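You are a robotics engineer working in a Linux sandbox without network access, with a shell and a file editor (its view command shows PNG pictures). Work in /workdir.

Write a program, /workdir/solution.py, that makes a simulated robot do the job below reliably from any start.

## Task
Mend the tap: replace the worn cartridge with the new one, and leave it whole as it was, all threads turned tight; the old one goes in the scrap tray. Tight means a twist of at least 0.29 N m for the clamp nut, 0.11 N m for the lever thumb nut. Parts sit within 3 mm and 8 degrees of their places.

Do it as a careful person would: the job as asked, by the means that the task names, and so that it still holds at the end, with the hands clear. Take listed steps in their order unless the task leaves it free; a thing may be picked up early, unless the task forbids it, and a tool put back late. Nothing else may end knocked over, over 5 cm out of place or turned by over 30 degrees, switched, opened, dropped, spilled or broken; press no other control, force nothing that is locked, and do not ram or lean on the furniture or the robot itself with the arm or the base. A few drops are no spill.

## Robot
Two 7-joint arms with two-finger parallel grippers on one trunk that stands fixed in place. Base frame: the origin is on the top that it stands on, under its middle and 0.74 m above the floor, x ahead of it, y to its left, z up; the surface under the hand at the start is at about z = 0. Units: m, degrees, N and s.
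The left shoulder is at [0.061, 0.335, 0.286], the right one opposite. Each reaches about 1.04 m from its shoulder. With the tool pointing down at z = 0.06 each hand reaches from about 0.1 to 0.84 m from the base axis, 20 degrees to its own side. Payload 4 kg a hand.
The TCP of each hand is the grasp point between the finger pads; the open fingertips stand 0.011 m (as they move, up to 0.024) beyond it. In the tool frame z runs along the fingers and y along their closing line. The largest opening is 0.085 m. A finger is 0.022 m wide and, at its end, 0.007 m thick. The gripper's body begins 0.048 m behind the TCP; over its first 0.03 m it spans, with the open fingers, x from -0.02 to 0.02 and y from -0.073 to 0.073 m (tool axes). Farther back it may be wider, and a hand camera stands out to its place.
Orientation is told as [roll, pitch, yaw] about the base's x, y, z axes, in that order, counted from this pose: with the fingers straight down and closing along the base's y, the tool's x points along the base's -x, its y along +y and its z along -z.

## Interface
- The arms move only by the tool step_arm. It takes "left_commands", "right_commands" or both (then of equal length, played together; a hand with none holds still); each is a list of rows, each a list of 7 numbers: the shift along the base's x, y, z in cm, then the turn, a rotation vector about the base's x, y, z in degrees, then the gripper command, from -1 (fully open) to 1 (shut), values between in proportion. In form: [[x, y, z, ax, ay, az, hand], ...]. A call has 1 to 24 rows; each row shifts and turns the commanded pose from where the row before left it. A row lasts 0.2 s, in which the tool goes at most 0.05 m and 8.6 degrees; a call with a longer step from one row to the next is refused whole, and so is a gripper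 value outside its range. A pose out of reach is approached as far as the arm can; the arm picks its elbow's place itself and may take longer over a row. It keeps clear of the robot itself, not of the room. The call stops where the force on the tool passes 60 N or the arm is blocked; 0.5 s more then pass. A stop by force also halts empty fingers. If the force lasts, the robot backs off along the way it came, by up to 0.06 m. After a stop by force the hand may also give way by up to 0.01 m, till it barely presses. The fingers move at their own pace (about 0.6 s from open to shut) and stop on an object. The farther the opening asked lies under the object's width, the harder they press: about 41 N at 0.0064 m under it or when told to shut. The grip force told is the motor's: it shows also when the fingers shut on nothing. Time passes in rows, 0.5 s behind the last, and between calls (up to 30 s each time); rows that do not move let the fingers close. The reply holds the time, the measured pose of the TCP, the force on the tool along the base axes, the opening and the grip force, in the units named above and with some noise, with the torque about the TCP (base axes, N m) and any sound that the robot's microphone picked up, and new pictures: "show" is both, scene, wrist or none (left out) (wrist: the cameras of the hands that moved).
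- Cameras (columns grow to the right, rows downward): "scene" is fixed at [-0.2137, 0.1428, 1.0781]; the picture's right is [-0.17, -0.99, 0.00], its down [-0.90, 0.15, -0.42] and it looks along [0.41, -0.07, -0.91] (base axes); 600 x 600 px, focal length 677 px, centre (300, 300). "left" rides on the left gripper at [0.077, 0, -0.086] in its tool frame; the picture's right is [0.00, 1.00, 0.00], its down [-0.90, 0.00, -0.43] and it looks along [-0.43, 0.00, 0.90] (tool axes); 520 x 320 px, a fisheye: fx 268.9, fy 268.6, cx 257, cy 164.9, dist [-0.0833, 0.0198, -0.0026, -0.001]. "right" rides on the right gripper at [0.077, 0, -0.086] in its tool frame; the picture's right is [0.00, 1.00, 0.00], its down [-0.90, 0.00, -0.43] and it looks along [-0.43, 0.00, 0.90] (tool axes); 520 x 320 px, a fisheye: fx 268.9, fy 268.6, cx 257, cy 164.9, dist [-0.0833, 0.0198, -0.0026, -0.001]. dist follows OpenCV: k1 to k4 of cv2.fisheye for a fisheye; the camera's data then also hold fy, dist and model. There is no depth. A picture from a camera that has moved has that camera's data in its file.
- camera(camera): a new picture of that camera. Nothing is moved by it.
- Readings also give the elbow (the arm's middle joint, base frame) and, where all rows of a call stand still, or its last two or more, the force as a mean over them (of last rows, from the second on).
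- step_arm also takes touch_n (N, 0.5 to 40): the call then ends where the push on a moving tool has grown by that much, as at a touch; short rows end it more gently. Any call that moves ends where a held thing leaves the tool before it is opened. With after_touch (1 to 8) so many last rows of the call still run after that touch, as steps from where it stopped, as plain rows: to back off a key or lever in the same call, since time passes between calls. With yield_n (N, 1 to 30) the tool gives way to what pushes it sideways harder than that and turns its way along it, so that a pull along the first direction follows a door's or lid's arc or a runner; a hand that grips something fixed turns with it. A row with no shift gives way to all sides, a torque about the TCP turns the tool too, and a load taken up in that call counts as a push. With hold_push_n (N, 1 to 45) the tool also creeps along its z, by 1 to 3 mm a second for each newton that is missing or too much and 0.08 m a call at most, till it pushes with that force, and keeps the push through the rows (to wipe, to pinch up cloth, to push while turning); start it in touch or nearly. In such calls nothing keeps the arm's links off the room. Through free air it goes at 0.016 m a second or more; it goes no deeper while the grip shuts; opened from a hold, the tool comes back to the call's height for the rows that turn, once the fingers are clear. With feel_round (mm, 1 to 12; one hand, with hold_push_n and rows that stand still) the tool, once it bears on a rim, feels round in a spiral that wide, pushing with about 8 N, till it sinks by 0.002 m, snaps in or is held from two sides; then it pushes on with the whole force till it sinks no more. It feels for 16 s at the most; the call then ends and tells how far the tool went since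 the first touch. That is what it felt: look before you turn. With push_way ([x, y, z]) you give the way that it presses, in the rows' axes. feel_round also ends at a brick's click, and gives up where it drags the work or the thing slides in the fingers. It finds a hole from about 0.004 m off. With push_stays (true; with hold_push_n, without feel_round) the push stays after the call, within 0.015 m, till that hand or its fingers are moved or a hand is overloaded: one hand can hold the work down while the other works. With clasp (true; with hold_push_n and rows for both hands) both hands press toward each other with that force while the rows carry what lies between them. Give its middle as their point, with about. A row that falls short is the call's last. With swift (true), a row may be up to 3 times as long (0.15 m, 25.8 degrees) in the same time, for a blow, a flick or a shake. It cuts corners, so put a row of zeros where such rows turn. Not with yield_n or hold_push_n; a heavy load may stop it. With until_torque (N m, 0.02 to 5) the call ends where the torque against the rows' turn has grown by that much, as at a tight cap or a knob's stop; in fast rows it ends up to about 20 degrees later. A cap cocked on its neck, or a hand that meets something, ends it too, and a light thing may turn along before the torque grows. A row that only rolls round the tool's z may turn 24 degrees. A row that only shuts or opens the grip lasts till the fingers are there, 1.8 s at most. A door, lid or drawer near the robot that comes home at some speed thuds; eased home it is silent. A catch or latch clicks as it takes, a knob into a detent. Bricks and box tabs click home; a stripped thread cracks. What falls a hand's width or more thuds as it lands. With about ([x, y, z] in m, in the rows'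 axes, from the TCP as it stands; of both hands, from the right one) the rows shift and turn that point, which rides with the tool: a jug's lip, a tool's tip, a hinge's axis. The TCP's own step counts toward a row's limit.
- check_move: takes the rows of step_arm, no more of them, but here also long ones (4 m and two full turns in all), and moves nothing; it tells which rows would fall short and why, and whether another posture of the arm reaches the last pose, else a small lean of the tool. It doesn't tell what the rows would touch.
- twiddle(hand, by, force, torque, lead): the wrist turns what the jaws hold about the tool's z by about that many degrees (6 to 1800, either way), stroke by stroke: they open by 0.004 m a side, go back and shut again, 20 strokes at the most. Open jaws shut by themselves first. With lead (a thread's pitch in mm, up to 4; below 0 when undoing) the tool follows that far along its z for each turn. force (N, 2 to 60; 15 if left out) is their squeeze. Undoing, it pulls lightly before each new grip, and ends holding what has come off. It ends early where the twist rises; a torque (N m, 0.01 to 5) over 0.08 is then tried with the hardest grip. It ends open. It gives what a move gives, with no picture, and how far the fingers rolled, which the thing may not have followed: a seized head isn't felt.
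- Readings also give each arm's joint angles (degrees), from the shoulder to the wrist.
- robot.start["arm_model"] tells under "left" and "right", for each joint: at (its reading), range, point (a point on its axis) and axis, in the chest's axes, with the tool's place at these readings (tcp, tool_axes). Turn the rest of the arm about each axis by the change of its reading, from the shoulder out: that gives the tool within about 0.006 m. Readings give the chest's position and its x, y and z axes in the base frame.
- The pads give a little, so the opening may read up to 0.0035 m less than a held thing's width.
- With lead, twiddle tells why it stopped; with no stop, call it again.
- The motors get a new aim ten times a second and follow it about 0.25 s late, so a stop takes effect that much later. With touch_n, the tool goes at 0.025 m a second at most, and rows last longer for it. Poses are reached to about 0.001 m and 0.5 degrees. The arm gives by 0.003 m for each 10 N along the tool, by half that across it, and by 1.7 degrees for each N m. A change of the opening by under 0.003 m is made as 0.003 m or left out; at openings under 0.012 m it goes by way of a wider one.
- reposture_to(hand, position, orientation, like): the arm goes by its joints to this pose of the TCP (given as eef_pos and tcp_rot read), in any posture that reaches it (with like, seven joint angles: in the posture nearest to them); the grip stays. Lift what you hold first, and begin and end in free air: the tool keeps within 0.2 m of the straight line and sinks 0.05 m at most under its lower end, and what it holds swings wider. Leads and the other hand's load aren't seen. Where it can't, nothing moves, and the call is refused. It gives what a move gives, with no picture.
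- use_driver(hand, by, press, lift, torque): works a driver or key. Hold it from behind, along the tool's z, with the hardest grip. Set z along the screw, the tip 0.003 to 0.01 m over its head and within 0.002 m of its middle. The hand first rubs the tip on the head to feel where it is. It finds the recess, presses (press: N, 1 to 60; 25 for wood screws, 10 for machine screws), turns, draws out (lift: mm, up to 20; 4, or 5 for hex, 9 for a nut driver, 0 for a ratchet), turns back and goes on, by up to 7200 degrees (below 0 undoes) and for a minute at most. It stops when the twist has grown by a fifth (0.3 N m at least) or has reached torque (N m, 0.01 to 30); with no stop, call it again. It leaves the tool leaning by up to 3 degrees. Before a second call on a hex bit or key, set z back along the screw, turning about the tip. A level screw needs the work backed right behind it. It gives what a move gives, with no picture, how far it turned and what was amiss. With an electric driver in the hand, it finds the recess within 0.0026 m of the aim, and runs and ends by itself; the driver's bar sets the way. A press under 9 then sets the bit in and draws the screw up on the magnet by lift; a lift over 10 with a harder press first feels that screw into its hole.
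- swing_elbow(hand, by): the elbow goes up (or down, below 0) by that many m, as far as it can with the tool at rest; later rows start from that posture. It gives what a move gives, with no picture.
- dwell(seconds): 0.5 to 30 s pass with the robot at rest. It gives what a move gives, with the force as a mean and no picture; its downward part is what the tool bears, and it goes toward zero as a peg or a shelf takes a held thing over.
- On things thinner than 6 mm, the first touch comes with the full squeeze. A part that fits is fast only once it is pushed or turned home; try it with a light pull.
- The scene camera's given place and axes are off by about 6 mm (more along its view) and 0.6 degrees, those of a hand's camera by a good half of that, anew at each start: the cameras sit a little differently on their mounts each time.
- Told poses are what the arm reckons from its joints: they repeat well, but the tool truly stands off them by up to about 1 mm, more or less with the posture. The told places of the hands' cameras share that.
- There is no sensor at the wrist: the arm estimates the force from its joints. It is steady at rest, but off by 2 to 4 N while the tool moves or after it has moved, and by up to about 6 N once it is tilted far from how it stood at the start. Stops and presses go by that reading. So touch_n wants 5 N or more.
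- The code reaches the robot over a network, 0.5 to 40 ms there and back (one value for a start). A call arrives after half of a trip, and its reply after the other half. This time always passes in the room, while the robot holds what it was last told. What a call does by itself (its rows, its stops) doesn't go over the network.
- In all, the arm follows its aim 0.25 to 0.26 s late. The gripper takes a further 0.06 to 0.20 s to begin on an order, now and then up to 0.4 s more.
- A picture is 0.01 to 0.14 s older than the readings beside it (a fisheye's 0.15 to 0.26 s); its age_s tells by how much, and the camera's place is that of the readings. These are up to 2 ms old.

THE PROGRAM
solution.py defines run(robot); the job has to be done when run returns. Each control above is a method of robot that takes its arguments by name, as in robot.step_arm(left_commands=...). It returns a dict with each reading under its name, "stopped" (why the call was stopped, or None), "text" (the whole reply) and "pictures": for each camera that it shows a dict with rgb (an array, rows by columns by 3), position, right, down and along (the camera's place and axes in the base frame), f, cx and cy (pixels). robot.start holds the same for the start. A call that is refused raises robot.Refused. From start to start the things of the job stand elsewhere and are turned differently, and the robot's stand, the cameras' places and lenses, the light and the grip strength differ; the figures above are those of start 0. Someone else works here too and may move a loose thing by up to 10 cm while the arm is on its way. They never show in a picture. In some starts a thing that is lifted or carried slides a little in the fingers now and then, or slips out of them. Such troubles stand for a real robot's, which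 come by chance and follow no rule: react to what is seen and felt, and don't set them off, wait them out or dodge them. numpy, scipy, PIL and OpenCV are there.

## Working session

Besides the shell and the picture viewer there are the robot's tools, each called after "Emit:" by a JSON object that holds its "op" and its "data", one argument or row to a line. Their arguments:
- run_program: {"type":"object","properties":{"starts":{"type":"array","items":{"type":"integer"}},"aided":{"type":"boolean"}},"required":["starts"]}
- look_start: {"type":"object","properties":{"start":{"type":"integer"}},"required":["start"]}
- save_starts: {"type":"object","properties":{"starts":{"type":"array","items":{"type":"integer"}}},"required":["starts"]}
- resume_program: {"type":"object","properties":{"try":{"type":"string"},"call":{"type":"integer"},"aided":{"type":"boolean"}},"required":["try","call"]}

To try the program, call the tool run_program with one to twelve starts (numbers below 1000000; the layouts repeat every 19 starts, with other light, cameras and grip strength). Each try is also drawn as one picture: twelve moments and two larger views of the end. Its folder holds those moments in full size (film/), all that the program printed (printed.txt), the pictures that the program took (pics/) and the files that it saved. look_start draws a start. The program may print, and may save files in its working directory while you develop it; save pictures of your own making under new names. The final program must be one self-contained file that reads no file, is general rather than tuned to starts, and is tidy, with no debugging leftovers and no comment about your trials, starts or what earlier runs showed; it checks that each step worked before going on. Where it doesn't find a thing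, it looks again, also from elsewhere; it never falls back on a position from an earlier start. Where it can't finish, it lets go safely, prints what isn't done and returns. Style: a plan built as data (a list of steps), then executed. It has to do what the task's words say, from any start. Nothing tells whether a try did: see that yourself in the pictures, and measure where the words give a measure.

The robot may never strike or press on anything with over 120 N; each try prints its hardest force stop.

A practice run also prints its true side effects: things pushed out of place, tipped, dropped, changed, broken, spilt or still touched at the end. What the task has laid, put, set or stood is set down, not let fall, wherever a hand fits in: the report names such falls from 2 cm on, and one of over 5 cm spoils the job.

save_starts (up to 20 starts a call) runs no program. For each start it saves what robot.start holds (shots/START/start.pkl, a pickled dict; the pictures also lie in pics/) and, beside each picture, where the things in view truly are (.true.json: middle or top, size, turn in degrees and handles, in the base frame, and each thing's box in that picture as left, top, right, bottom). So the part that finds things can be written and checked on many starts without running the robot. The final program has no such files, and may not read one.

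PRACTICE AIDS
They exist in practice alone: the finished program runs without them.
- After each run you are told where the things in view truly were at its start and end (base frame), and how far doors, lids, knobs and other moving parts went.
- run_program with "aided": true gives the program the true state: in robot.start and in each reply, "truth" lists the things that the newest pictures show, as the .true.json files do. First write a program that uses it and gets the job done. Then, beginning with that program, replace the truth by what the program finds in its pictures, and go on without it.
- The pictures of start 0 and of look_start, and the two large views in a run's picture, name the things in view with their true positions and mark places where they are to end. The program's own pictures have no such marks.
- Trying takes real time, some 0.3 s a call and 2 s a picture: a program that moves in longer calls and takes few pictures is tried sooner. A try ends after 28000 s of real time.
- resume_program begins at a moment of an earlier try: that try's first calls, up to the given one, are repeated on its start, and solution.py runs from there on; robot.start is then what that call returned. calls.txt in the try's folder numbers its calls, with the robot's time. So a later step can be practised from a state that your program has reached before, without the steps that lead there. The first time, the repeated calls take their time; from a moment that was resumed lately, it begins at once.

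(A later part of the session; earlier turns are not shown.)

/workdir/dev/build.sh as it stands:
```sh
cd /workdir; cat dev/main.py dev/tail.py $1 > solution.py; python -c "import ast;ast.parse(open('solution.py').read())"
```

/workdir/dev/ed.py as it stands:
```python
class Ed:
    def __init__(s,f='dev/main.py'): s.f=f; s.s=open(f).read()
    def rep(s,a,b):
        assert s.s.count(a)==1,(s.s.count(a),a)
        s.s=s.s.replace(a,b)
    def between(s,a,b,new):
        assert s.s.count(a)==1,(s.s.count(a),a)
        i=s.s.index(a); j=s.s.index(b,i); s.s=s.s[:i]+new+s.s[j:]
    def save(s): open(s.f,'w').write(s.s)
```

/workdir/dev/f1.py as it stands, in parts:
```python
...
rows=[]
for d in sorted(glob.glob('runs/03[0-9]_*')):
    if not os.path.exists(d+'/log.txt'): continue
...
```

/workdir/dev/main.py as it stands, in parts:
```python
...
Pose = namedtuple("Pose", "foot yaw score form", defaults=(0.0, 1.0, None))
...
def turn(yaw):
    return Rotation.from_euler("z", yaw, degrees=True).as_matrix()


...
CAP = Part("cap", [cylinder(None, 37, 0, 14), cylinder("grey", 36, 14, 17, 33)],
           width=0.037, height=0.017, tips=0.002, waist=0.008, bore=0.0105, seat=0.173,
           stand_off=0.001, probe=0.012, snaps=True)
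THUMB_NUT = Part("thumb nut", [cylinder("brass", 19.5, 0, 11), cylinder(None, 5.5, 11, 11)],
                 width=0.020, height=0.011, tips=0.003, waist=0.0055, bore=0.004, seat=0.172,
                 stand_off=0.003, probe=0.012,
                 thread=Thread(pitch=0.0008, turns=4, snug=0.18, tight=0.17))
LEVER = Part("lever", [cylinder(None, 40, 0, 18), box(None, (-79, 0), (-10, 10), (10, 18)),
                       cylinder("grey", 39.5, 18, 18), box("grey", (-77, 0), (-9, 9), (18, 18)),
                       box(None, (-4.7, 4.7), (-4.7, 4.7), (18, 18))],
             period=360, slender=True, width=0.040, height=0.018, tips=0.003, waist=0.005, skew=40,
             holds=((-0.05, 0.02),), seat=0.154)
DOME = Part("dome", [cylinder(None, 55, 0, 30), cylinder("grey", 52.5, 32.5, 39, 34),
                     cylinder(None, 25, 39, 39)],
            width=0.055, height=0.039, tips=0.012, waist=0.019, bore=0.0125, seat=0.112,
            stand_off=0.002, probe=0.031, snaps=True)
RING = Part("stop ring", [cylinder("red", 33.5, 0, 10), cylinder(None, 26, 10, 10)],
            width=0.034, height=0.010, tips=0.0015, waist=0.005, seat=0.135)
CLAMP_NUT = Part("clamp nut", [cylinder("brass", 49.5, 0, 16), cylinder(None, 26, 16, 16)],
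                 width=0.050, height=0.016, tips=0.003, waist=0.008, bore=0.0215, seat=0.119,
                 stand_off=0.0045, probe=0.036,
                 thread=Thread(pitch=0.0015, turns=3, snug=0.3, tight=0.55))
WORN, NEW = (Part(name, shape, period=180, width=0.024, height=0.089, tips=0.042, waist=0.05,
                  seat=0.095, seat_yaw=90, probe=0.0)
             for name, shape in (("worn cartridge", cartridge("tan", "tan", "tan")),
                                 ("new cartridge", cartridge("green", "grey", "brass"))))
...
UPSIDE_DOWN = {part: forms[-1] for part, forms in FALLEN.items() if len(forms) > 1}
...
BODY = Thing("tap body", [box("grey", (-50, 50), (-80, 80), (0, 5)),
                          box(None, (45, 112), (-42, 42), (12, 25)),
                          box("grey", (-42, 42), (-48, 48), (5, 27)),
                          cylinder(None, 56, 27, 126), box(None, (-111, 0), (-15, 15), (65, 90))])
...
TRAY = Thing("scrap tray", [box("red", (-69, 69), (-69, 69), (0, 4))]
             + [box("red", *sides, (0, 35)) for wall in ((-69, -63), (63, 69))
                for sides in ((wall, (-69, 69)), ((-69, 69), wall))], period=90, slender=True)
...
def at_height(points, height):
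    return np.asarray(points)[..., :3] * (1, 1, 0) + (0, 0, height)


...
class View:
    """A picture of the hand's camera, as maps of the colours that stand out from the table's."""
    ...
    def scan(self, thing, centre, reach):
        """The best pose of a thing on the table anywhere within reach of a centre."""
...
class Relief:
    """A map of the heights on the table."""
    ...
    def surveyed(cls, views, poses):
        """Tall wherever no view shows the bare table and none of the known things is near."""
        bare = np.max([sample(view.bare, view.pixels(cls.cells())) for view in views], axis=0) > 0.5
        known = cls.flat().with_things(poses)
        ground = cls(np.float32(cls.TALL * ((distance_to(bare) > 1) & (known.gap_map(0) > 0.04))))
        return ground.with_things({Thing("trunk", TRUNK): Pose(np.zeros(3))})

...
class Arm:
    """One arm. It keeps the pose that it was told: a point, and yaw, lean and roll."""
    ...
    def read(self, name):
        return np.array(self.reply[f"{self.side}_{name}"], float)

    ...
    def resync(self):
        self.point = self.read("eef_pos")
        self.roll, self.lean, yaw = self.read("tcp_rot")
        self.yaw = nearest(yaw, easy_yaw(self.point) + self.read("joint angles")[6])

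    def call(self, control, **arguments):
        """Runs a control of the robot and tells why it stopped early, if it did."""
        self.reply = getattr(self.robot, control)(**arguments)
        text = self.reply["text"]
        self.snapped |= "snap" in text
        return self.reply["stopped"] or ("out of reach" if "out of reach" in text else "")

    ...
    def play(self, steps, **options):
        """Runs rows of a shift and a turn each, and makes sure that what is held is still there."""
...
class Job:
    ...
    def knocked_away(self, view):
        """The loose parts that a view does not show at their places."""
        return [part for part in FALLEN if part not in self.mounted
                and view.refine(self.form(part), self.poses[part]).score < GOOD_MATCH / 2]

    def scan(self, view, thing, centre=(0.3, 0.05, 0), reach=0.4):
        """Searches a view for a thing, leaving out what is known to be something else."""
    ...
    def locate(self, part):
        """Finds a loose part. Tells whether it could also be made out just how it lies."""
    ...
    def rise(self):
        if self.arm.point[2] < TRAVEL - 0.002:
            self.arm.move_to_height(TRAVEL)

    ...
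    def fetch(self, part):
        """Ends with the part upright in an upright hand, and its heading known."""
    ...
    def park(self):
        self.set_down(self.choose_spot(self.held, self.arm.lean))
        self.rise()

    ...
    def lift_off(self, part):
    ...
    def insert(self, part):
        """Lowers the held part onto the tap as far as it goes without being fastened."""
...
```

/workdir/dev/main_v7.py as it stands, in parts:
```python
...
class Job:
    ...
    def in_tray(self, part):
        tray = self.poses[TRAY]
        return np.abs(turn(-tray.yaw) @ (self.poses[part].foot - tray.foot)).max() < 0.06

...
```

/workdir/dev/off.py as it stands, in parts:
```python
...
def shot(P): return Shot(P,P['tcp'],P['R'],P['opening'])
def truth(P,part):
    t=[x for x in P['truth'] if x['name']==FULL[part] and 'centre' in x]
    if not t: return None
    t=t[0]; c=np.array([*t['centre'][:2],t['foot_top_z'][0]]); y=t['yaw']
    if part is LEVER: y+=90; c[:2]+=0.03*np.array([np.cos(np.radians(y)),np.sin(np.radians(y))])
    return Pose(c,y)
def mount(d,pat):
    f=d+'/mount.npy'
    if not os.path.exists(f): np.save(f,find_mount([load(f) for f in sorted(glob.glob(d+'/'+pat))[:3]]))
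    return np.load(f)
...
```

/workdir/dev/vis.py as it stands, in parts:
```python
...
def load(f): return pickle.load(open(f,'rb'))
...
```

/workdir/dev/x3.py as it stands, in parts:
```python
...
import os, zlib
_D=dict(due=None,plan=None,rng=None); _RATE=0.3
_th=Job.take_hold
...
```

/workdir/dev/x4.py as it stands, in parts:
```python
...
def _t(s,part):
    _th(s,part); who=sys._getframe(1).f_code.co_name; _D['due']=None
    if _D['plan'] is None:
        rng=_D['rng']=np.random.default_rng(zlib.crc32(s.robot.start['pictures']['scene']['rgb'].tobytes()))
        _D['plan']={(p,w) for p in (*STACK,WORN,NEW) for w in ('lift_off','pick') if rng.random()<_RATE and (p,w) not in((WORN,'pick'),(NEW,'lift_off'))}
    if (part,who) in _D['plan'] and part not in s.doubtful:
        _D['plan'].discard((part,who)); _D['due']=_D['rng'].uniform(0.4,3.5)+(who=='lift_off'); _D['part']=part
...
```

```bash
cd /workdir && awk '/DROP worn/{f=1} /## fit the new/{f=0} f' runs/039_start126/log.txt | grep -E "grip|release|set_down|DROP" | cut -c1-120; cat > dev/e45.py <<'E'
import sys; sys.path.insert(0,'dev')
from ed import Ed
e=Ed()
e.rep('''    def scrap(self, part):
''','''    def in_tray(self, part):
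        tray = self.poses[TRAY]
        return np.abs(turn(-tray.yaw) @ (self.poses[part].foot - tray.foot)).max() < 0.06

    def scrap(self, part):
''')
e.rep('''            self.lift_off(part)
        else:
            self.fetch(part)
''','''            self.lift_off(part)
        elif self.locate(part) and self.in_tray(part):
            return
        else:
            self.fetch(part)
''')
e.rep('''    def glide(self''','''    def unwind(self):
        """Goes back to the usual posture if the shoulder has wound up or the wrist has flipped."""
        joints = self.read("joint angles")
        if abs(joints[0]) > 120 or joints[5] < 0:
            self.play([(0, 0, 3, 0, 0, 0)] * 5)
            with suppress(self.robot.Refused):
                self.call("reposture_to", hand=self.side, **USUAL_POSTURE)
            self.resync()

    def glide(self''')
e.rep('''FULL_OPENING = 0.085
''','''USUAL_POSTURE = {"position": [0.37, -0.05, 0.45], "orientation": [0, 0, 180],
                 "like": [41, 15, 0, 62, 0, 103, -41]}
FULL_OPENING = 0.085
''')
e.rep('from copy import copy\n','from contextlib import suppress\nfrom copy import copy\n')
e.rep('''        else:
            self.park()
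        self.rise()

    # Working on the tap''','''        else:
            self.park()
        self.rise()
        arm.unwind()

    # Working on the tap''')
e.save()
E
python dev/e45.py; awk 'length>100{print FNR": "length}' dev/main.py
sed -i 's/ q7 {r\[h+.\_joint angles.\]\[6\]:.0f}/ q1 {r[h+"_joint angles"][0]:.0f} q7 {r[h+"_joint angles"][6]:.0f}/' dev/tail.py; grep -c "q1 " dev/tail.py
sed 's/_RATE=0.3/_RATE=0.16/' dev/x3.py > dev/x5.py; bash dev/build.sh dev/x5.py; python - <<'E'
import sys,pickle; sys.path.insert(0,'dev')
from off import *
d='runs/039_start129'; m=mount(d,'00*_survey.pkl')
fs=sorted(glob.glob(d+'/0*.pkl'))[:7]; Ps=[load(f) for f in fs]; views=[View(shot(P),m) for P in Ps]
t=lambda p:[x for x in (truth(P,p) for P in Ps) if x][0]
j=Job(None); j.poses={BODY:Pose(at_height(t(DOME).foot,0),0),TRAY:t(TRAY),NEW:t(NEW)}
j.ground=Relief.surveyed(views,j.poses); j.mounted=set()
F=lambda x,y:np.array([x,y,0.])
j.poses.update({CAP:Pose(F(.18,.23)),THUMB_NUT:Pose(F(.26,.22)),LEVER:Pose(F(.3528,.021),82,form=UPSIDE_DOWN[LEVER]),DOME:Pose(F(.33,.19)),RING:Pose(F(.271,-.05)),CLAMP_NUT:Pose(F(.47,-.29)),WORN:Pose(F(.27,-.24))}); j.doubtful={WORN}
for n in (234,236,238,241,243,245,247,249):
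    v=View(shot(load(glob.glob(f'{d}/{n}_*.pkl')[0])),m); t0=time.time()
    p=j.scan(v,WORN); print(n,p.foot,round(float(p.score),2),p.form is WORN,[q.name for q in j.knocked_away(v)],round(time.time()-t0,1))
E
```

```text
   DROP worn cartridge [ 283. -137.  180.] 258
259 set_down<scrap t473 p 283.2 -136.7 180.4 r -0.2 0.2 -78.9 F 0 0 1 T 0.19 o 0.0 g38 q7 62 q5 -1 q6 48 ey -0.29 
260 open<release<let_go t474 p 283.2 -136.7 180.3 r -0.2 0.2 -78.9 F 0 0 1 T 0.18 o 38.8 g0 q7 62 q5 -1 q6 48 ey -0.29 
282 open<grip<pick t506 p 275.3 -164.2 69.8 r 0.1 -0.3 -142.2 F -0 0 1 T 0.15 o 24.0 g47 q7 8 q5 -8 q6 21 ey -0.22 
287 glide<travel<set_down t512 p 281.8 -140.6 250.5 r -0.1 0.1 -139.2 F -0 0 -1 T 0.18 o 24.0 g47 q7 1 q5 -0 q6 62 ey -0
288 set_down<scrap t514 p 281.5 -140.4 110.6 r -0.1 0.2 -139.2 F -1 0 0 T 0.15 o 24.0 g47 q7 7 q5 -6 q6 32 ey -0.24 
289 lower<set_down<scrap t519 p 280.9 -140.8 69.6 r -0.1 0.1 -139.2 F 0 1 2 T 0.15 o 24.0 g47 q7 9 q5 -8 q6 22 ey -0.21 
290 lower<set_down<scrap t520 p 281.5 -139.8 69.7 r -0.1 0.1 -139.2 F 0 1 2 T 0.14 o 24.0 g47 q7 9 q5 -8 q6 22 ey -0.21 
291 open<release<set_down t521 p 281.5 -139.8 69.6 r -0.1 0.1 -139.2 F -0 1 1 T 0.14 o 39.6 g0 q7 9 q5 -8 q6 22 ey -0.21
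1
234 [ 0.25 -0.03  0.  ] 0.77 False ['cap', 'thumb nut', 'lever', 'dome', 'stop ring', 'worn cartridge'] 4.3
236 [ 0.34 -0.21  0.  ] 0.18 False ['cap', 'stop ring', 'clamp nut', 'worn cartridge'] 4.1
238 [ 0.24 -0.03  0.  ] 0.72 False ['stop ring', 'worn cartridge'] 5.2
241 [0.35 0.04 0.  ] 0.25 True ['lever', 'stop ring', 'clamp nut', 'worn cartridge', 'new cartridge'] 4.2
243 [ 0.25 -0.03  0.  ] 0.71 False ['stop ring', 'worn cartridge'] 5.3
245 [ 0.25 -0.03  0.  ] 0.65 False ['stop ring', 'worn cartridge'] 3.9
247 [ 0.28 -0.19  0.  ] 0.18 False ['cap', 'thumb nut', 'lever', 'dome', 'stop ring', 'worn cartridge'] 3.3
249 [ 0.25 -0.04  0.  ] 0.73 False ['cap', 'thumb nut', 'dome', 'stop ring', 'worn cartridge'] 4.3
```

```bash
cd /workdir && cat > dev/e46.py <<'E'
import sys; sys.path.insert(0,'dev')
from ed import Ed
e=Ed()
e.rep('''        self.robot = robot
        self.arm = None
''','''        self.arm, self.idle_arm = Arm(robot, "right"), Arm(robot, "left")
''')
e.rep('''        left = Arm(self.robot, "left")
''','''        left = self.idle_arm
''')
e.rep('''        self.arm = Arm(self.robot, "right")
''','')
e.save()
E
python dev/e46.py; grep -n "self.robot" dev/main.py; sed -i 's/s\.robot\.start/s.arm.robot.start/' dev/x3.py dev/x4.py dev/x5.py; cp dev/main.py dev/main_v9.py; bash dev/build.sh dev/x5.py
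```

```text
591:        self.robot, self.side, self.reply = robot, side, robot.start
615:        self.reply = getattr(self.robot, control)(**arguments)
630:        return "short" not in self.robot.check_move(**self.commands(steps))["text"]
707:            with suppress(self.robot.Refused):
```

Emit:
{"op": "run_program", "data": {
  "starts": [132,133,134,135,136,137,138,139,140,141,142,143],
  "aided": true
}}

```text
start 132: the program ran to its end; ended at 1149 s after 397 calls; force stops 0; side effects: none; picture: runs/041_start132/film.png
truly, at the start (base frame, m): new cartridge middle [0.253, -0.061, 0.044], turned -29.0 degrees; tap lever middle [0.295, 0.08, 0.163], turned -90.0 degrees; tap dome middle [0.325, 0.08, 0.131], turned -90.0 degrees; lever cap middle [0.325, 0.08, 0.181], turned -90.0 degrees; scrap tray top [0.284, -0.225, 0.004], turned -97.0 degrees; leaflet middle [0.555, 0.029, 0.133], turned -100.0 degrees; scrap tray middle [0.284, -0.225, 0.018], turned -97.0 degrees
truly, at the end (base frame, m): new cartridge middle [0.448, 0.021, 0.019], turned 49.0 degrees; heat stop ring middle [0.24, 0.24, 0.005], turned -90.0 degrees; tap lever middle [0.17, -0.009, 0.009], turned 0.0 degrees; clamp nut middle [0.15, 0.1, 0.008], turned -134.0 degrees; tap dome middle [0.34, -0.07, 0.019], turned -135.0 degrees; lever thumb nut middle [0.3, 0.21, 0.006], turned -31.0 degrees; lever cap middle [0.19, 0.18, 0.009], turned -90.0 degrees; worn cartridge middle [0.282, -0.223, 0.048], turned -88.0 degrees; scrap tray top [0.284, -0.225, 0.004], turned -97.0 degrees; leaflet middle [0.559, 0.027, 0.133], turned -100.0 degrees; scrap tray middle [0.284, -0.225, 0.018], turned -97.0 degrees
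Stopped: the new cartridge is out of reach.
Not done: fit the new cartridge; fit the clamp nut; fit the stop ring; fit the dome; fit the lever; straighten the lever; fit the thumb nut; fit the cap; take the hand away.
t 1149 calls 397 elbow -0.35 15 setbacks

start 133: the program ran to its end; ended at 1356 s after 808 calls; force stops 0; side effects: none; picture: runs/041_start133/film.png
truly, at the start (base frame, m): new cartridge middle [0.097, 0.1, 0.044], turned -7.0 degrees; tap lever middle [0.195, 0.13, 0.163], turned -90.0 degrees; tap dome middle [0.225, 0.13, 0.131], turned -90.0 degrees; lever cap middle [0.225, 0.13, 0.181], turned -90.0 degrees; scrap tray top [0.273, -0.185, 0.004], turned -116.0 degrees; leaflet middle [0.498, 0.252, 0.133], turned -87.0 degrees
truly, at the end (base frame, m): new cartridge middle [0.225, 0.13, 0.139], turned -89.0 degrees; tap lever middle [0.195, 0.131, 0.163], turned -91.0 degrees; tap dome middle [0.225, 0.13, 0.131], turned -89.0 degrees; lever cap middle [0.225, 0.13, 0.181], turned -94.0 degrees; worn cartridge middle [0.274, -0.182, 0.048], turned -86.0 degrees; scrap tray top [0.273, -0.185, 0.004], turned -116.0 degrees
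The tap is mended and the worn cartridge is in the scrap tray.
t 1356 calls 808 elbow -0.35 5 setbacks

start 134: the program ran to its end; ended at 921 s after 549 calls; force stops 0; side effects: none; picture: runs/041_start134/film.png
truly, at the start (base frame, m): new cartridge middle [0.126, 0.127, 0.044], turned -168.0 degrees; tap lever middle [0.245, 0.18, 0.163], turned -90.0 degrees; tap dome middle [0.275, 0.18, 0.131], turned -90.0 degrees; lever cap middle [0.275, 0.18, 0.181], turned -90.0 degrees; scrap tray top [0.173, -0.164, 0.004], turned -74.0 degrees; leaflet middle [0.521, 0.163, 0.133], turned -86.0 degrees; scrap tray middle [0.173, -0.164, 0.018], turned -74.0 degrees
truly, at the end (base frame, m): new cartridge middle [0.275, 0.18, 0.139], turned 91.0 degrees; tap lever middle [0.246, 0.18, 0.163], turned -90.0 degrees; tap dome middle [0.275, 0.18, 0.131], turned -91.0 degrees; lever cap middle [0.275, 0.18, 0.181], turned -90.0 degrees; worn cartridge middle [0.172, -0.168, 0.048], turned -94.0 degrees; scrap tray top [0.173, -0.164, 0.004], turned -74.0 degrees; leaflet middle [0.521, 0.163, 0.133], turned -86.0 degrees
The tap is mended and the worn cartridge is in the scrap tray.
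t 921 calls 549 elbow -0.36 0 setbacks

start 135: the program ran to its end; ended at 634 s after 301 calls; force stops 0; side effects: wr tap thumb on the floor; picture: runs/041_start135/film.png
truly, at the start (base frame, m): new cartridge middle [0.213, 0.089, 0.044], turned -91.0 degrees; tap lever middle [0.245, 0.28, 0.163], turned -90.0 degrees; tap dome middle [0.275, 0.28, 0.131], turned -90.0 degrees; lever cap middle [0.275, 0.28, 0.181], turned -90.0 degrees; scrap tray top [0.238, -0.077, 0.004], turned -117.0 degrees; leaflet middle [0.508, 0.402, 0.133], turned -92.0 degrees; scrap tray middle [0.238, -0.077, 0.018], turned -117.0 degrees
truly, at the end (base frame, m): new cartridge middle [0.213, 0.089, 0.044], turned -91.0 degrees; tap lever middle [0.245, 0.28, 0.162], turned -90.0 degrees; tap dome middle [0.275, 0.28, 0.131], turned -90.0 degrees; lever cap middle [0.33, 0.109, 0.009], turned -90.0 degrees; worn cartridge middle [0.275, 0.28, 0.139], turned -90.0 degrees; scrap tray top [0.238, -0.077, 0.004], turned -117.0 degrees; leaflet middle [0.508, 0.402, 0.133], turned -92.0 degrees; scrap tray middle [0.238, -0.077, 0.018], turned -117.0 degrees
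Stopped: the thumb nut is not to be seen.
Not done: take off the thumb nut; take off the lever; take off the dome; take off the stop ring; take off the clamp nut; put the worn cartridge in the scrap tray; fit the new cartridge; fit the clamp nut; fit the stop ring; fit the dome; fit the lever; straighten the lever; fit the thumb nut; fit the cap; take the hand away.
t 634 calls 301 elbow -0.33 15 setbacks

start 136: the program ran to its end; ended at 1305 s after 675 calls; force stops 0; side effects: none; picture: runs/041_start136/film.png
truly, at the start (base frame, m): new cartridge middle [0.33, -0.011, 0.044], turned 83.0 degrees; tap lever middle [0.295, 0.13, 0.163], turned -90.0 degrees; tap dome middle [0.325, 0.13, 0.131], turned -90.0 degrees; lever cap middle [0.325, 0.13, 0.181], turned -90.0 degrees; scrap tray top [0.173, -0.03, 0.004], turned -143.0 degrees; scrap tray middle [0.173, -0.03, 0.018], turned -143.0 degrees; leaflet middle [0.57, 0.172, 0.133], turned -77.0 degrees
truly, at the end (base frame, m): new cartridge middle [0.325, 0.131, 0.139], turned -92.0 degrees; tap lever middle [0.295, 0.131, 0.163], turned -91.0 degrees; tap dome middle [0.325, 0.13, 0.131], turned -78.0 degrees; lever cap middle [0.325, 0.13, 0.181], turned -101.0 degrees; worn cartridge middle [0.174, -0.029, 0.048], turned -81.0 degrees; scrap tray top [0.173, -0.03, 0.004], turned -143.0 degrees; scrap tray middle [0.173, -0.03, 0.018], turned -143.0 degrees; leaflet middle [0.57, 0.172, 0.133], turned -77.0 degrees
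The tap is mended and the worn cartridge is in the scrap tray.
t 1305 calls 675 elbow -0.33 2 setbacks

start 137: the program ran to its end; ended at 1160 s after 679 calls; force stops 0; side effects: none; picture: runs/041_start137/film.png
truly, at the start (base frame, m): new cartridge middle [0.125, 0.233, 0.044], turned 169.0 degrees; tap lever middle [0.195, 0.13, 0.163], turned -90.0 degrees; tap dome middle [0.225, 0.13, 0.131], turned -90.0 degrees; lever cap middle [0.225, 0.13, 0.181], turned -90.0 degrees; scrap tray top [0.158, -0.054, 0.004], turned -69.0 degrees; leaflet middle [0.517, 0.119, 0.133], turned -90.0 degrees; scrap tray middle [0.158, -0.054, 0.018], turned -69.0 degrees; masking tape middle [0.53, 0.73, 0.013], turned -90.0 degrees
truly, at the end (base frame, m): new cartridge middle [0.225, 0.13, 0.139], turned -90.0 degrees; tap lever middle [0.195, 0.13, 0.163], turned -90.0 degrees; tap dome middle [0.225, 0.13, 0.131], turned -92.0 degrees; lever cap middle [0.225, 0.13, 0.181], turned -84.0 degrees; worn cartridge middle [0.156, -0.051, 0.048], turned -79.0 degrees; scrap tray top [0.155, -0.048, 0.004], turned -67.0 degrees; leaflet middle [0.517, 0.119, 0.133], turned -90.0 degrees; scrap tray middle [0.155, -0.048, 0.018], turned -67.0 degrees
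The tap is mended and the worn cartridge is in the scrap tray.
t 1160 calls 679 elbow -0.43 3 setbacks

start 138: the program ran to its end; ended at 1122 s after 645 calls; force stops 0; side effects: none; picture: runs/041_start138/film.png
truly, at the start (base frame, m): new cartridge middle [0.219, 0.17, 0.044], turned 166.0 degrees; tap lever middle [0.295, 0.23, 0.163], turned -90.0 degrees; tap dome middle [0.325, 0.23, 0.131], turned -90.0 degrees; lever cap middle [0.325, 0.23, 0.181], turned -90.0 degrees; scrap tray top [0.331, -0.015, 0.004], turned 78.0 degrees; scrap tray middle [0.331, -0.015, 0.018], turned 78.0 degrees; leaflet middle [0.561, 0.286, 0.133], turned -80.0 degrees
truly, at the end (base frame, m): new cartridge middle [0.325, 0.231, 0.139], turned 90.0 degrees; tap lever middle [0.295, 0.231, 0.163], turned -91.0 degrees; tap dome middle [0.325, 0.23, 0.131], turned -93.0 degrees; lever cap middle [0.325, 0.23, 0.181], turned -90.0 degrees; worn cartridge middle [0.323, -0.09, 0.048], turned -108.0 degrees; scrap tray top [0.32, -0.089, 0.004], turned 86.0 degrees; scrap tray middle [0.32, -0.089, 0.018], turned 86.0 degrees
The tap is mended and the worn cartridge is in the scrap tray.
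t 1122 calls 645 elbow -0.33 2 setbacks

start 139: the program ran to its end; ended at 1334 s after 785 calls; force stops 0; side effects: none; picture: runs/041_start139/film.png
truly, at the start (base frame, m): new cartridge middle [0.109, 0.124, 0.044], turned -61.0 degrees; tap lever middle [0.195, 0.23, 0.163], turned -90.0 degrees; tap dome middle [0.225, 0.23, 0.131], turned -90.0 degrees; lever cap middle [0.225, 0.23, 0.181], turned -90.0 degrees; scrap tray top [0.308, -0.084, 0.004], turned -125.0 degrees; leaflet middle [0.48, 0.265, 0.133], turned -86.0 degrees; scrap tray middle [0.308, -0.084, 0.018], turned -125.0 degrees
truly, at the end (base frame, m): new cartridge middle [0.225, 0.231, 0.139], turned 91.0 degrees; tap lever middle [0.195, 0.23, 0.163], turned -89.0 degrees; tap dome middle [0.225, 0.23, 0.131], turned -84.0 degrees; lever cap middle [0.225, 0.23, 0.181], turned -89.0 degrees; worn cartridge middle [0.309, -0.086, 0.048], turned -74.0 degrees; scrap tray top [0.308, -0.084, 0.004], turned -125.0 degrees; scrap tray middle [0.308, -0.084, 0.018], turned -125.0 degrees
The tap is mended and the worn cartridge is in the scrap tray.
t 1334 calls 785 elbow -0.36 3 setbacks

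start 140: the program ran to its end; ended at 1820 s after 1030 calls; force stops 0; side effects: wr cartridge old was dropped, not set down; picture: runs/041_start140/film.png
truly, at the start (base frame, m): new cartridge middle [0.281, 0.367, 0.044], turned -147.0 degrees; tap lever middle [0.245, 0.23, 0.163], turned -90.0 degrees; tap dome middle [0.275, 0.23, 0.131], turned -90.0 degrees; lever cap middle [0.275, 0.23, 0.181], turned -90.0 degrees; scrap tray top [0.267, -0.066, 0.004], turned -9.0 degrees
truly, at the end (base frame, m): new cartridge middle [0.275, 0.231, 0.139], turned -91.0 degrees; tap lever middle [0.245, 0.232, 0.163], turned -92.0 degrees; tap dome middle [0.275, 0.23, 0.131], turned -99.0 degrees; lever cap middle [0.275, 0.23, 0.181], turned -77.0 degrees; worn cartridge middle [0.299, -0.04, 0.026], turned -146.0 degrees; scrap tray top [0.269, -0.068, 0.004], turned -6.0 degrees; scrap tray middle [0.269, -0.068, 0.018], turned -6.0 degrees
The tap is mended and the worn cartridge is in the scrap tray.
t 1820 calls 1030 elbow -0.43 6 setbacks

start 141: the program ran to its end; ended at 1197 s after 699 calls; force stops 0; side effects: wr cartridge old was dropped, not set down; picture: runs/041_start141/film.png
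truly, at the start (base frame, m): new cartridge middle [0.345, -0.052, 0.044], turned 24.0 degrees; tap lever middle [0.295, 0.08, 0.163], turned -90.0 degrees; tap dome middle [0.325, 0.08, 0.131], turned -90.0 degrees; lever cap middle [0.325, 0.08, 0.181], turned -90.0 degrees; scrap tray top [0.335, -0.269, 0.004], turned -70.0 degrees; leaflet middle [0.592, 0.194, 0.133], turned -91.0 degrees; scrap tray middle [0.335, -0.269, 0.018], turned -70.0 degrees
truly, at the end (base frame, m): new cartridge middle [0.325, 0.081, 0.139], turned 92.0 degrees; tap lever middle [0.295, 0.079, 0.163], turned -88.0 degrees; tap dome middle [0.325, 0.08, 0.131], turned -91.0 degrees; lever cap middle [0.325, 0.08, 0.181], turned -90.0 degrees; worn cartridge middle [0.345, -0.32, 0.033], turned -69.0 degrees; scrap tray top [0.336, -0.277, 0.004], turned -71.0 degrees
The tap is mended and the worn cartridge is in the scrap tray.
t 1196 calls 699 elbow -0.41 4 setbacks

start 142: the program ran to its end; ended at 1622 s after 908 calls; force stops 0; side effects: none; picture: runs/041_start142/film.png
truly, at the start (base frame, m): new cartridge middle [0.141, 0.085, 0.044], turned 65.0 degrees; tap lever middle [0.145, 0.23, 0.163], turned -90.0 degrees; tap dome middle [0.175, 0.23, 0.131], turned -90.0 degrees; lever cap middle [0.175, 0.23, 0.181], turned -90.0 degrees; scrap tray top [0.195, -0.069, 0.004], turned 141.0 degrees; leaflet middle [0.432, 0.245, 0.133], turned -86.0 degrees; scrap tray middle [0.195, -0.069, 0.018], turned 141.0 degrees
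truly, at the end (base frame, m): new cartridge middle [0.175, 0.23, 0.139], turned 90.0 degrees; tap lever middle [0.145, 0.23, 0.163], turned -90.0 degrees; tap dome middle [0.175, 0.23, 0.131], turned -92.0 degrees; lever cap middle [0.175, 0.23, 0.181], turned -168.0 degrees; worn cartridge middle [0.198, -0.07, 0.048], turned -89.0 degrees; scrap tray top [0.195, -0.069, 0.004], turned 141.0 degrees; leaflet middle [0.432, 0.246, 0.133], turned -86.0 degrees; scrap tray middle [0.195, -0.069, 0.018], turned 141.0 degrees
The tap is mended and the worn cartridge is in the scrap tray.
t 1622 calls 908 elbow -0.34 10 setbacks

start 143: the program ran to its end; ended at 1200 s after 654 calls; force stops 0; side effects: none; picture: runs/041_start143/film.png
truly, at the start (base frame, m): new cartridge middle [0.194, 0.137, 0.044], turned -50.0 degrees; tap lever middle [0.295, 0.23, 0.163], turned -90.0 degrees; tap dome middle [0.325, 0.23, 0.131], turned -90.0 degrees; lever cap middle [0.325, 0.23, 0.181], turned -90.0 degrees; scrap tray top [0.196, -0.109, 0.004], turned -120.0 degrees; leaflet middle [0.605, 0.162, 0.133], turned -92.0 degrees
truly, at the end (base frame, m): new cartridge middle [0.325, 0.231, 0.139], turned -90.0 degrees; tap lever middle [0.295, 0.231, 0.163], turned -90.0 degrees; tap dome middle [0.325, 0.23, 0.131], turned -89.0 degrees; lever cap middle [0.325, 0.23, 0.181], turned -90.0 degrees; worn cartridge middle [0.199, -0.107, 0.048], turned -92.0 degrees; scrap tray top [0.196, -0.109, 0.004], turned -120.0 degrees; scrap tray middle [0.196, -0.109, 0.018], turned -120.0 degrees
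The tap is mended and the worn cartridge is in the scrap tray.
t 1200 calls 654 elbow -0.34 2 setbacks
```

```bash
cd /workdir && cp dev/main.py solution.py && cmp dev/main.py dev/main_v9.py; python dev/sum.py 'runs/041_*' | cut -c1-400; echo; for d in runs/041_*; do echo $d $(grep -c DROP $d/log.txt) unwind:$(grep -c unwind $d/log.txt) maxq1:$(grep -o "q1 -\?[0-9]*" $d/log.txt | cut -d' ' -f2 | sort -n | tail -1); done
```

```text
== 041_start132 Stopped: the new cartridge is out of reach. | Not done: fit the new cartridge; fit the cla
   fit new cartridge : Lup.60/0 Xup.74/0 DROP252 Lside.55/100e10 [fingers did not close on part] Lside.55/100e10 [new cartridge is out of reach] Lside.55/100e9 [fingers did not close on part] Lside.55/100e9 [new cartridge is out of reach] Lside.55/100e9 [fingers did not close on part] Lside.55/100e9 [new cartridge is out of reach] Lside.54/100e9 [fingers did not close on part] Lside.54/100e9 [new 
== 041_start133 The tap is mended and the worn cartridge is in the scrap tray. | t 1356 calls 808 elbow -0
   off thumb nut : park DROP108 Lside.76/180 Xup.86/180
   off clamp nut : DROP213 park
   fit thumb nut : Lup.81/180 [thumb nut has not caught its threa] park Lup.82/180 Xup.90/180 [thumb nut has not caught its threa] park Lup.77/180 Xup.89/180 [thumb nut has not caught its threa] park Lup.84/180e21 Xinv.90/180e21 tumb Lup.84/0 Xup.85/0
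== 041_start134 The tap is mended and the worn cartridge is in the scrap tray. | t 921 calls 549 elbow -0.
== 041_start135 Stopped: the thumb nut is not to be seen. | Not done: take off the thumb nut; take off the
   off thumb nut : DROP107
== 041_start136 The tap is mended and the worn cartridge is in the scrap tray. | t 1305 calls 675 elbow -0
   off lever : DROP118 park
   fit new cartridge : Lup.59/0 Xup.66/0 DROP272 Lside.69/90e7 Xside.75/90e7 tumb Lup.59/0 Xup.66/0
== 041_start137 The tap is mended and the worn cartridge is in the scrap tray. | t 1160 calls 679 elbow -0
   off lever : DROP120 Linv.79/180 Xinv.84/180
   off stop ring : park DROP154 Lup.76/180 Xup.84/180
   fit lever : Linv.81/180 Xinv.82/180 tumb topp Lup.60/0 Xup.84/0
   fit cap : Lup.75/0 DROP631 Lup.79/0 Xup.81/0
== 041_start138 The tap is mended and the worn cartridge is in the scrap tray. | t 1122 calls 645 elbow -0
   off clamp nut : DROP214 Lup.77/0 Xinv.85/0
   fit clamp nut : Lup.82/0 Xup.90/0 DROP303 park Lup.87/0 Xup.90/0
== 041_start139 The tap is mended and the worn cartridge is in the scrap tray. | t 1334 calls 785 elbow -0
   off dome : DROP133 Linv.62/180 Xinv.72/180
   fit new cartridge : Lup.63/0 Xup.67/0 DROP254 Lside.56/90e13 Xside.70/90e8 tumb Lup.65/0 Xup.71/0
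   fit dome : Linv.71/180 Xinv.72/180 tumb Lup.80/0 Xup.78/0
   fit thumb nut : Lup.83/0 DROP599 park Lup.82/0 Xup.91/0
== 041_start140 The tap is mended and the worn cartridge is in the scrap tray. | t 1820 calls 1030 elbow -
   off dome : DROP149 Lside.64/90e10 Xside.60/90
   put worn cartridge : DROP242 Lside.65/83e6 Xside.65/83
   fit dome : Lside.58/90e8 Xside.60/90 tumb Lup.74/0 Xup.74/0 DROP478 Linv.59/0e167 Lside.50/0e504 Linv.56/0e162 Linv.64/0e166 Linv.48/0e165 Linv.64/0e166 park Linv.65/0e20 Xinv.78/0e21 tumb Lup.71/0 Xup.76/0
   fit lever : Lup.78/0 DROP666 Lup.71/0 Xup.68/0
   fit thumb nut : Lup.81/0 DROP713 Lup.68/137 Xup.65/137 [thumb nut does not get tight] park Lup.79/180e62 Xinv.86/180e60 tumb Lup.49/0 Xup.89/0
== 041_start141 The tap is mended and the worn cartridge is in the scrap tray. | t 1196 calls 699 elbow -0
   off lever : [part slipped in fingers] park
   put worn cartridge : DROP231 Lside.54/73e8 Xside.51/73
   fit clamp nut : Lup.88/0 DROP292 Lside.72/180e17 Xinv.86/180 tumb Lup.80/0 Xup.90/0 Lup.85/0 Xup.91/0
   fit lever : Lup.83/0 Xup.83/0 DROP546 Lup.84/0 Xup.80/0
== 041_start142 The tap is mended and the worn cartridge is in the scrap tray. | t 1622 calls 908 elbow -0
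   off cap : DROP23 Lside.66/90 Lside.64/90 Lside.63/90 Lside.66/90
   off lever : DROP134 Lup.82/0 Xup.78/0
   off dome : DROP150 park
   off clamp nut : [part slipped in fingers] park
   put worn cartridge : [part slipped in fingers] [part slipped in fingers]
   fit new cartridge : Lup.64/0 Xup.70/0 [new cartridge does not go down to ] park Lup.65/0 Xup.71/0
   fit clamp nut : Lup.88/0 Xup.90/0 [part slipped in fingers] Lup.87/0 Xup.90/0
   fit lever : Lup.76/0 [part slipped in fingers] Lup.83/0 Xup.82/0 park Lup.75/0
   fit thumb nut : Lup.83/0 [part slipped in fingers] Lup.82/0 Xup.90/0
   fit cap : Lside.65/90 Lside.64/90 Lside.65/90 park Lside.77/90 Xside.74/90 tumb Lup.77/0 Xup.76/0
== 041_start143 The tap is mended and the worn cartridge is in the scrap tray. | t 1200 calls 654 elbow -0
   off stop ring : DROP144 park
   fit new cartridge : Lup.64/0 Xup.67/0 DROP274 park Lup.64/0 Xup.66/0

runs/041_start132 1 unwind:0 maxq1:102
runs/041_start133 2 unwind:0 maxq1:110
runs/041_start134 0 unwind:0 maxq1:100
runs/041_start135 1 unwind:0 maxq1:106
runs/041_start136 2 unwind:0 maxq1:114
runs/041_start137 3 unwind:0 maxq1:110
runs/041_start138 2 unwind:0 maxq1:91
runs/041_start139 3 unwind:0 maxq1:103
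runs/041_start140 5 unwind:0 maxq1:105
runs/041_start141 3 unwind:0 maxq1:98
runs/041_start142 3 unwind:0 maxq1:106
runs/041_start143 2 unwind:0 maxq1:90
```

View /workdir/runs/041_start132/film.png

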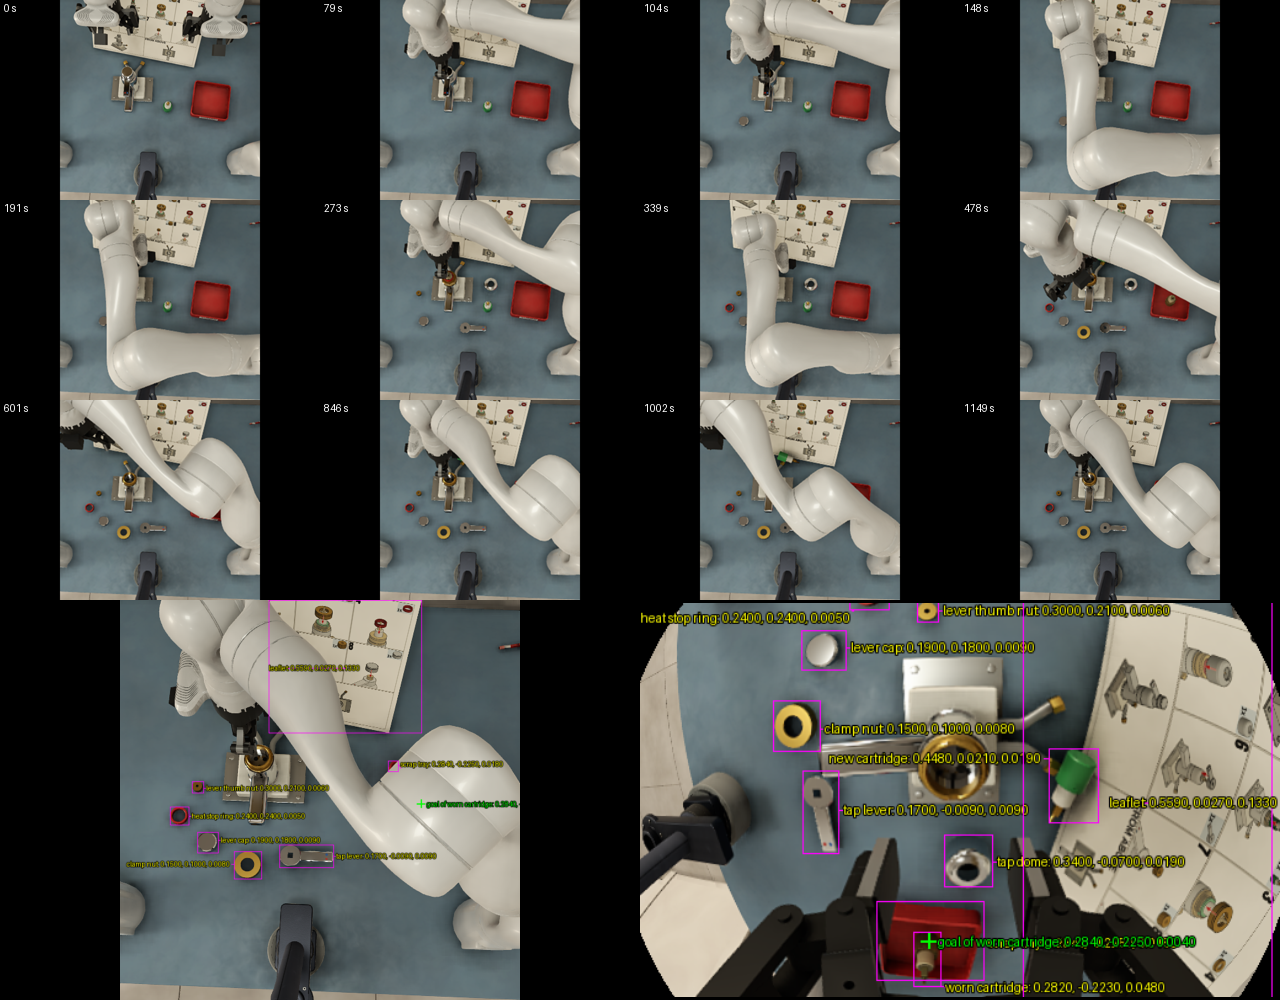

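```bash
cd /workdir && sed -i "s#runs/03\[0-9\]_\*#runs/0[34][0-9]_*#" dev/f1.py && python dev/f1.py > dev/f1.txt; head -1 dev/f1.txt; grep -E "^(thumb|clamp|cap|dome) .* (13[2-9]|14[0-3]) " dev/f1.txt; grep -E "NOTE (thumb|clamp).*examine" runs/041_start133/log.txt runs/041_start138/log.txt | cut -c1-140
```

```text
Counter({('thumb nut', False, 'up'): 27, ('clamp nut', False, 'up'): 20, ('dome', False, 'up'): 18, ('cap', False, 'up'): 10, ('clamp nut', True, 'up'): 10, ('dome', True, 'inv'): 5, ('thumb nut', True, 'inv'): 4, ('clamp nut', True, 'inv'): 4, ('thumb nut', True, 'up'): 3, ('cap', True, 'inv'): 2, ('clamp nut', False, 'inv'): 1})
cap up  133 769 0.09  0.00  0.04  0.05  0.08  0.12  0.14  0.16  0.16  0.15  0.19  0.25
cap up  137 640 0.05  0.00  0.00  0.02  0.05  0.06  0.06  0.07  0.09  0.10  0.11  0.11
cap up  142 870 0.06  0.00  0.02  0.04  0.06  0.08  0.09  0.11  0.13  0.14  0.13  0.15
clamp up  133 320 0.04  0.00  0.02  0.00 -0.00  0.01 -0.01 -0.00  0.03  0.04 -0.08 -0.10
clamp up  136 376 0.07  0.00  0.02 -0.01  0.01 -0.00 -0.01 -0.01  0.02  0.05  0.01 -0.06
clamp up  138 223 0.32  0.00 -0.00 -0.00 -0.02 -0.03 -0.04 -0.04 -0.01 -0.23 -0.54 -0.49
clamp up  138 289 0.03  0.00 -0.00 -0.01 -0.01 -0.02 -0.02 -0.03 -0.02 -0.01 -0.25 -0.29
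clamp up  138 372 0.04  0.00 -0.00 -0.01 -0.02 -0.03 -0.02 -0.04 -0.03 -0.03 -0.29 -0.34
clamp up  141 380 0.05  0.00  0.00  0.01  0.02  0.03  0.04  0.04  0.05  0.09 -0.14 -0.23
clamp up  141 394 0.04  0.00 -0.01 -0.03 -0.04 -0.06 -0.07 -0.10 -0.09 -0.08 -0.29 -0.35
clamp up  142 427 0.06  0.00 -0.00 -0.01 -0.03 -0.03 -0.03 -0.02 -0.02 -0.03 -0.37 -0.46
clamp up  142 449 0.05  0.00  0.00  0.01  0.00 -0.01 -0.02 -0.01  0.00 -0.02 -0.41 -0.44
clamp INV 141 301 0.59  0.00 -0.09 -0.15 -0.23 -0.28 -0.35 -0.16  0.25  0.33  0.03 -0.06
dome up  101 141 1.51  0.00  0.01  0.02 -0.02  0.07  1.07  1.52  1.67  1.68  1.70  1.71
dome up  102 141 1.17  0.00 -0.03 -0.12 -0.22 -0.39  0.19  0.74  0.85  0.91  0.96  0.97
dome up  139 519 1.72  0.00 -0.00 -0.02 -0.04  0.19  1.37  1.97  1.97  1.96  1.95  1.94
dome up  140 462 1.66  0.00  0.01  0.02  0.01  0.16  1.21  1.80  1.76  1.83  1.90  1.93
dome up  140 610 1.64  0.00  0.00  0.03  0.03  0.15  1.15  1.69  1.66  1.71  1.80  1.82
dome up  142 547 1.32  0.00  0.04  0.06  0.01  0.02  0.80  1.42  1.57  1.57  1.55  1.54
dome INV 139 142 0.10  0.00  0.01  0.05  0.44  0.50  0.58  0.73  0.73  0.71  0.68  0.64
dome INV 139 440 0.08  0.00  0.08  0.15  0.27  0.45  0.54  0.60  0.57  0.52  0.47  0.41
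thumb up  133 662 0.04  0.00  0.16  0.29  0.37  0.40  0.42  0.42  0.42  0.43  0.42  0.41
thumb up  139 668 0.01  0.00  0.32  0.58  0.68  0.72  0.73  0.72  0.71  0.70  0.70  0.70
thumb up  140 913 0.02  0.00  0.31  0.53  0.66  0.74  0.75  0.73  0.73  0.72  0.71  0.71
thumb up  142 693 0.03  0.00  0.37  0.65  0.81  0.88  0.87  0.86  0.85  0.84  0.83  0.83
thumb INV 133 118 0.16  0.00  0.17  0.29  0.39  0.46  0.50  0.52  0.54  0.54  0.55  0.54
thumb INV 133 515 0.25  0.00  0.19  0.39  0.54  0.69  0.80  0.87  0.90  0.91  0.92  0.92
thumb INV 133 550 0.27  0.00  0.20  0.40  0.61  0.77  0.87  0.94  0.96  0.96  0.96  0.97
runs/041_start133/log.txt:   NOTE thumb nut 0.86 up [ 518.4 -113.9    0. ] 0.0 err [0.4 0.1 0. ] -0.0 tilt 180  @examine 118
runs/041_start133/log.txt:   NOTE clamp nut 0.89 up [ 453.  -168.1    0. ] 0.0 err [-0.  -0.1  0. ] 0.0 tilt 0  @examine 320
runs/041_start133/log.txt:   NOTE thumb nut 0.90 up [259.3 -19.4   0. ] 0.0 err [-0.7 -0.4  0. ] 0.0 tilt 180  @examine 515
runs/041_start133/log.txt:   NOTE thumb nut 0.89 up [259.8 -18.7   0. ] 0.0 err [-0.2 -0.7  0. ] 0.0 tilt 180  @examine 550
runs/041_start133/log.txt:   NOTE thumb nut 0.90 inv [2.502e+02 2.000e-01 0.000e+00] 0.0 err [-9.8 18.2  0. ] 0.0 tilt 180  @examine 587
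runs/041_start133/log.txt:   NOTE thumb nut 0.85 up [262.  -17.4   0. ] 0.0 err [-0.   0.6  0. ] 0.0 tilt 0  @examine 662
runs/041_start138/log.txt:   NOTE clamp nut 0.85 inv [346.4   7.6   4. ] 0.0 err [ 0.4 -0.4  4. ] -0.0 tilt 0  @examine 223
runs/041_start138/log.txt:   NOTE clamp nut 0.90 up [346.6   7.5   0. ] 0.0 err [ 0.6 -0.5  0. ] -0.0 tilt 0  @examine 289
runs/041_start138/log.txt:   NOTE clamp nut 0.90 up [299.6  69.5   0. ] 0.0 err [-0.4 -0.5  0. ] 0.0 tilt 0  @examine 372
```

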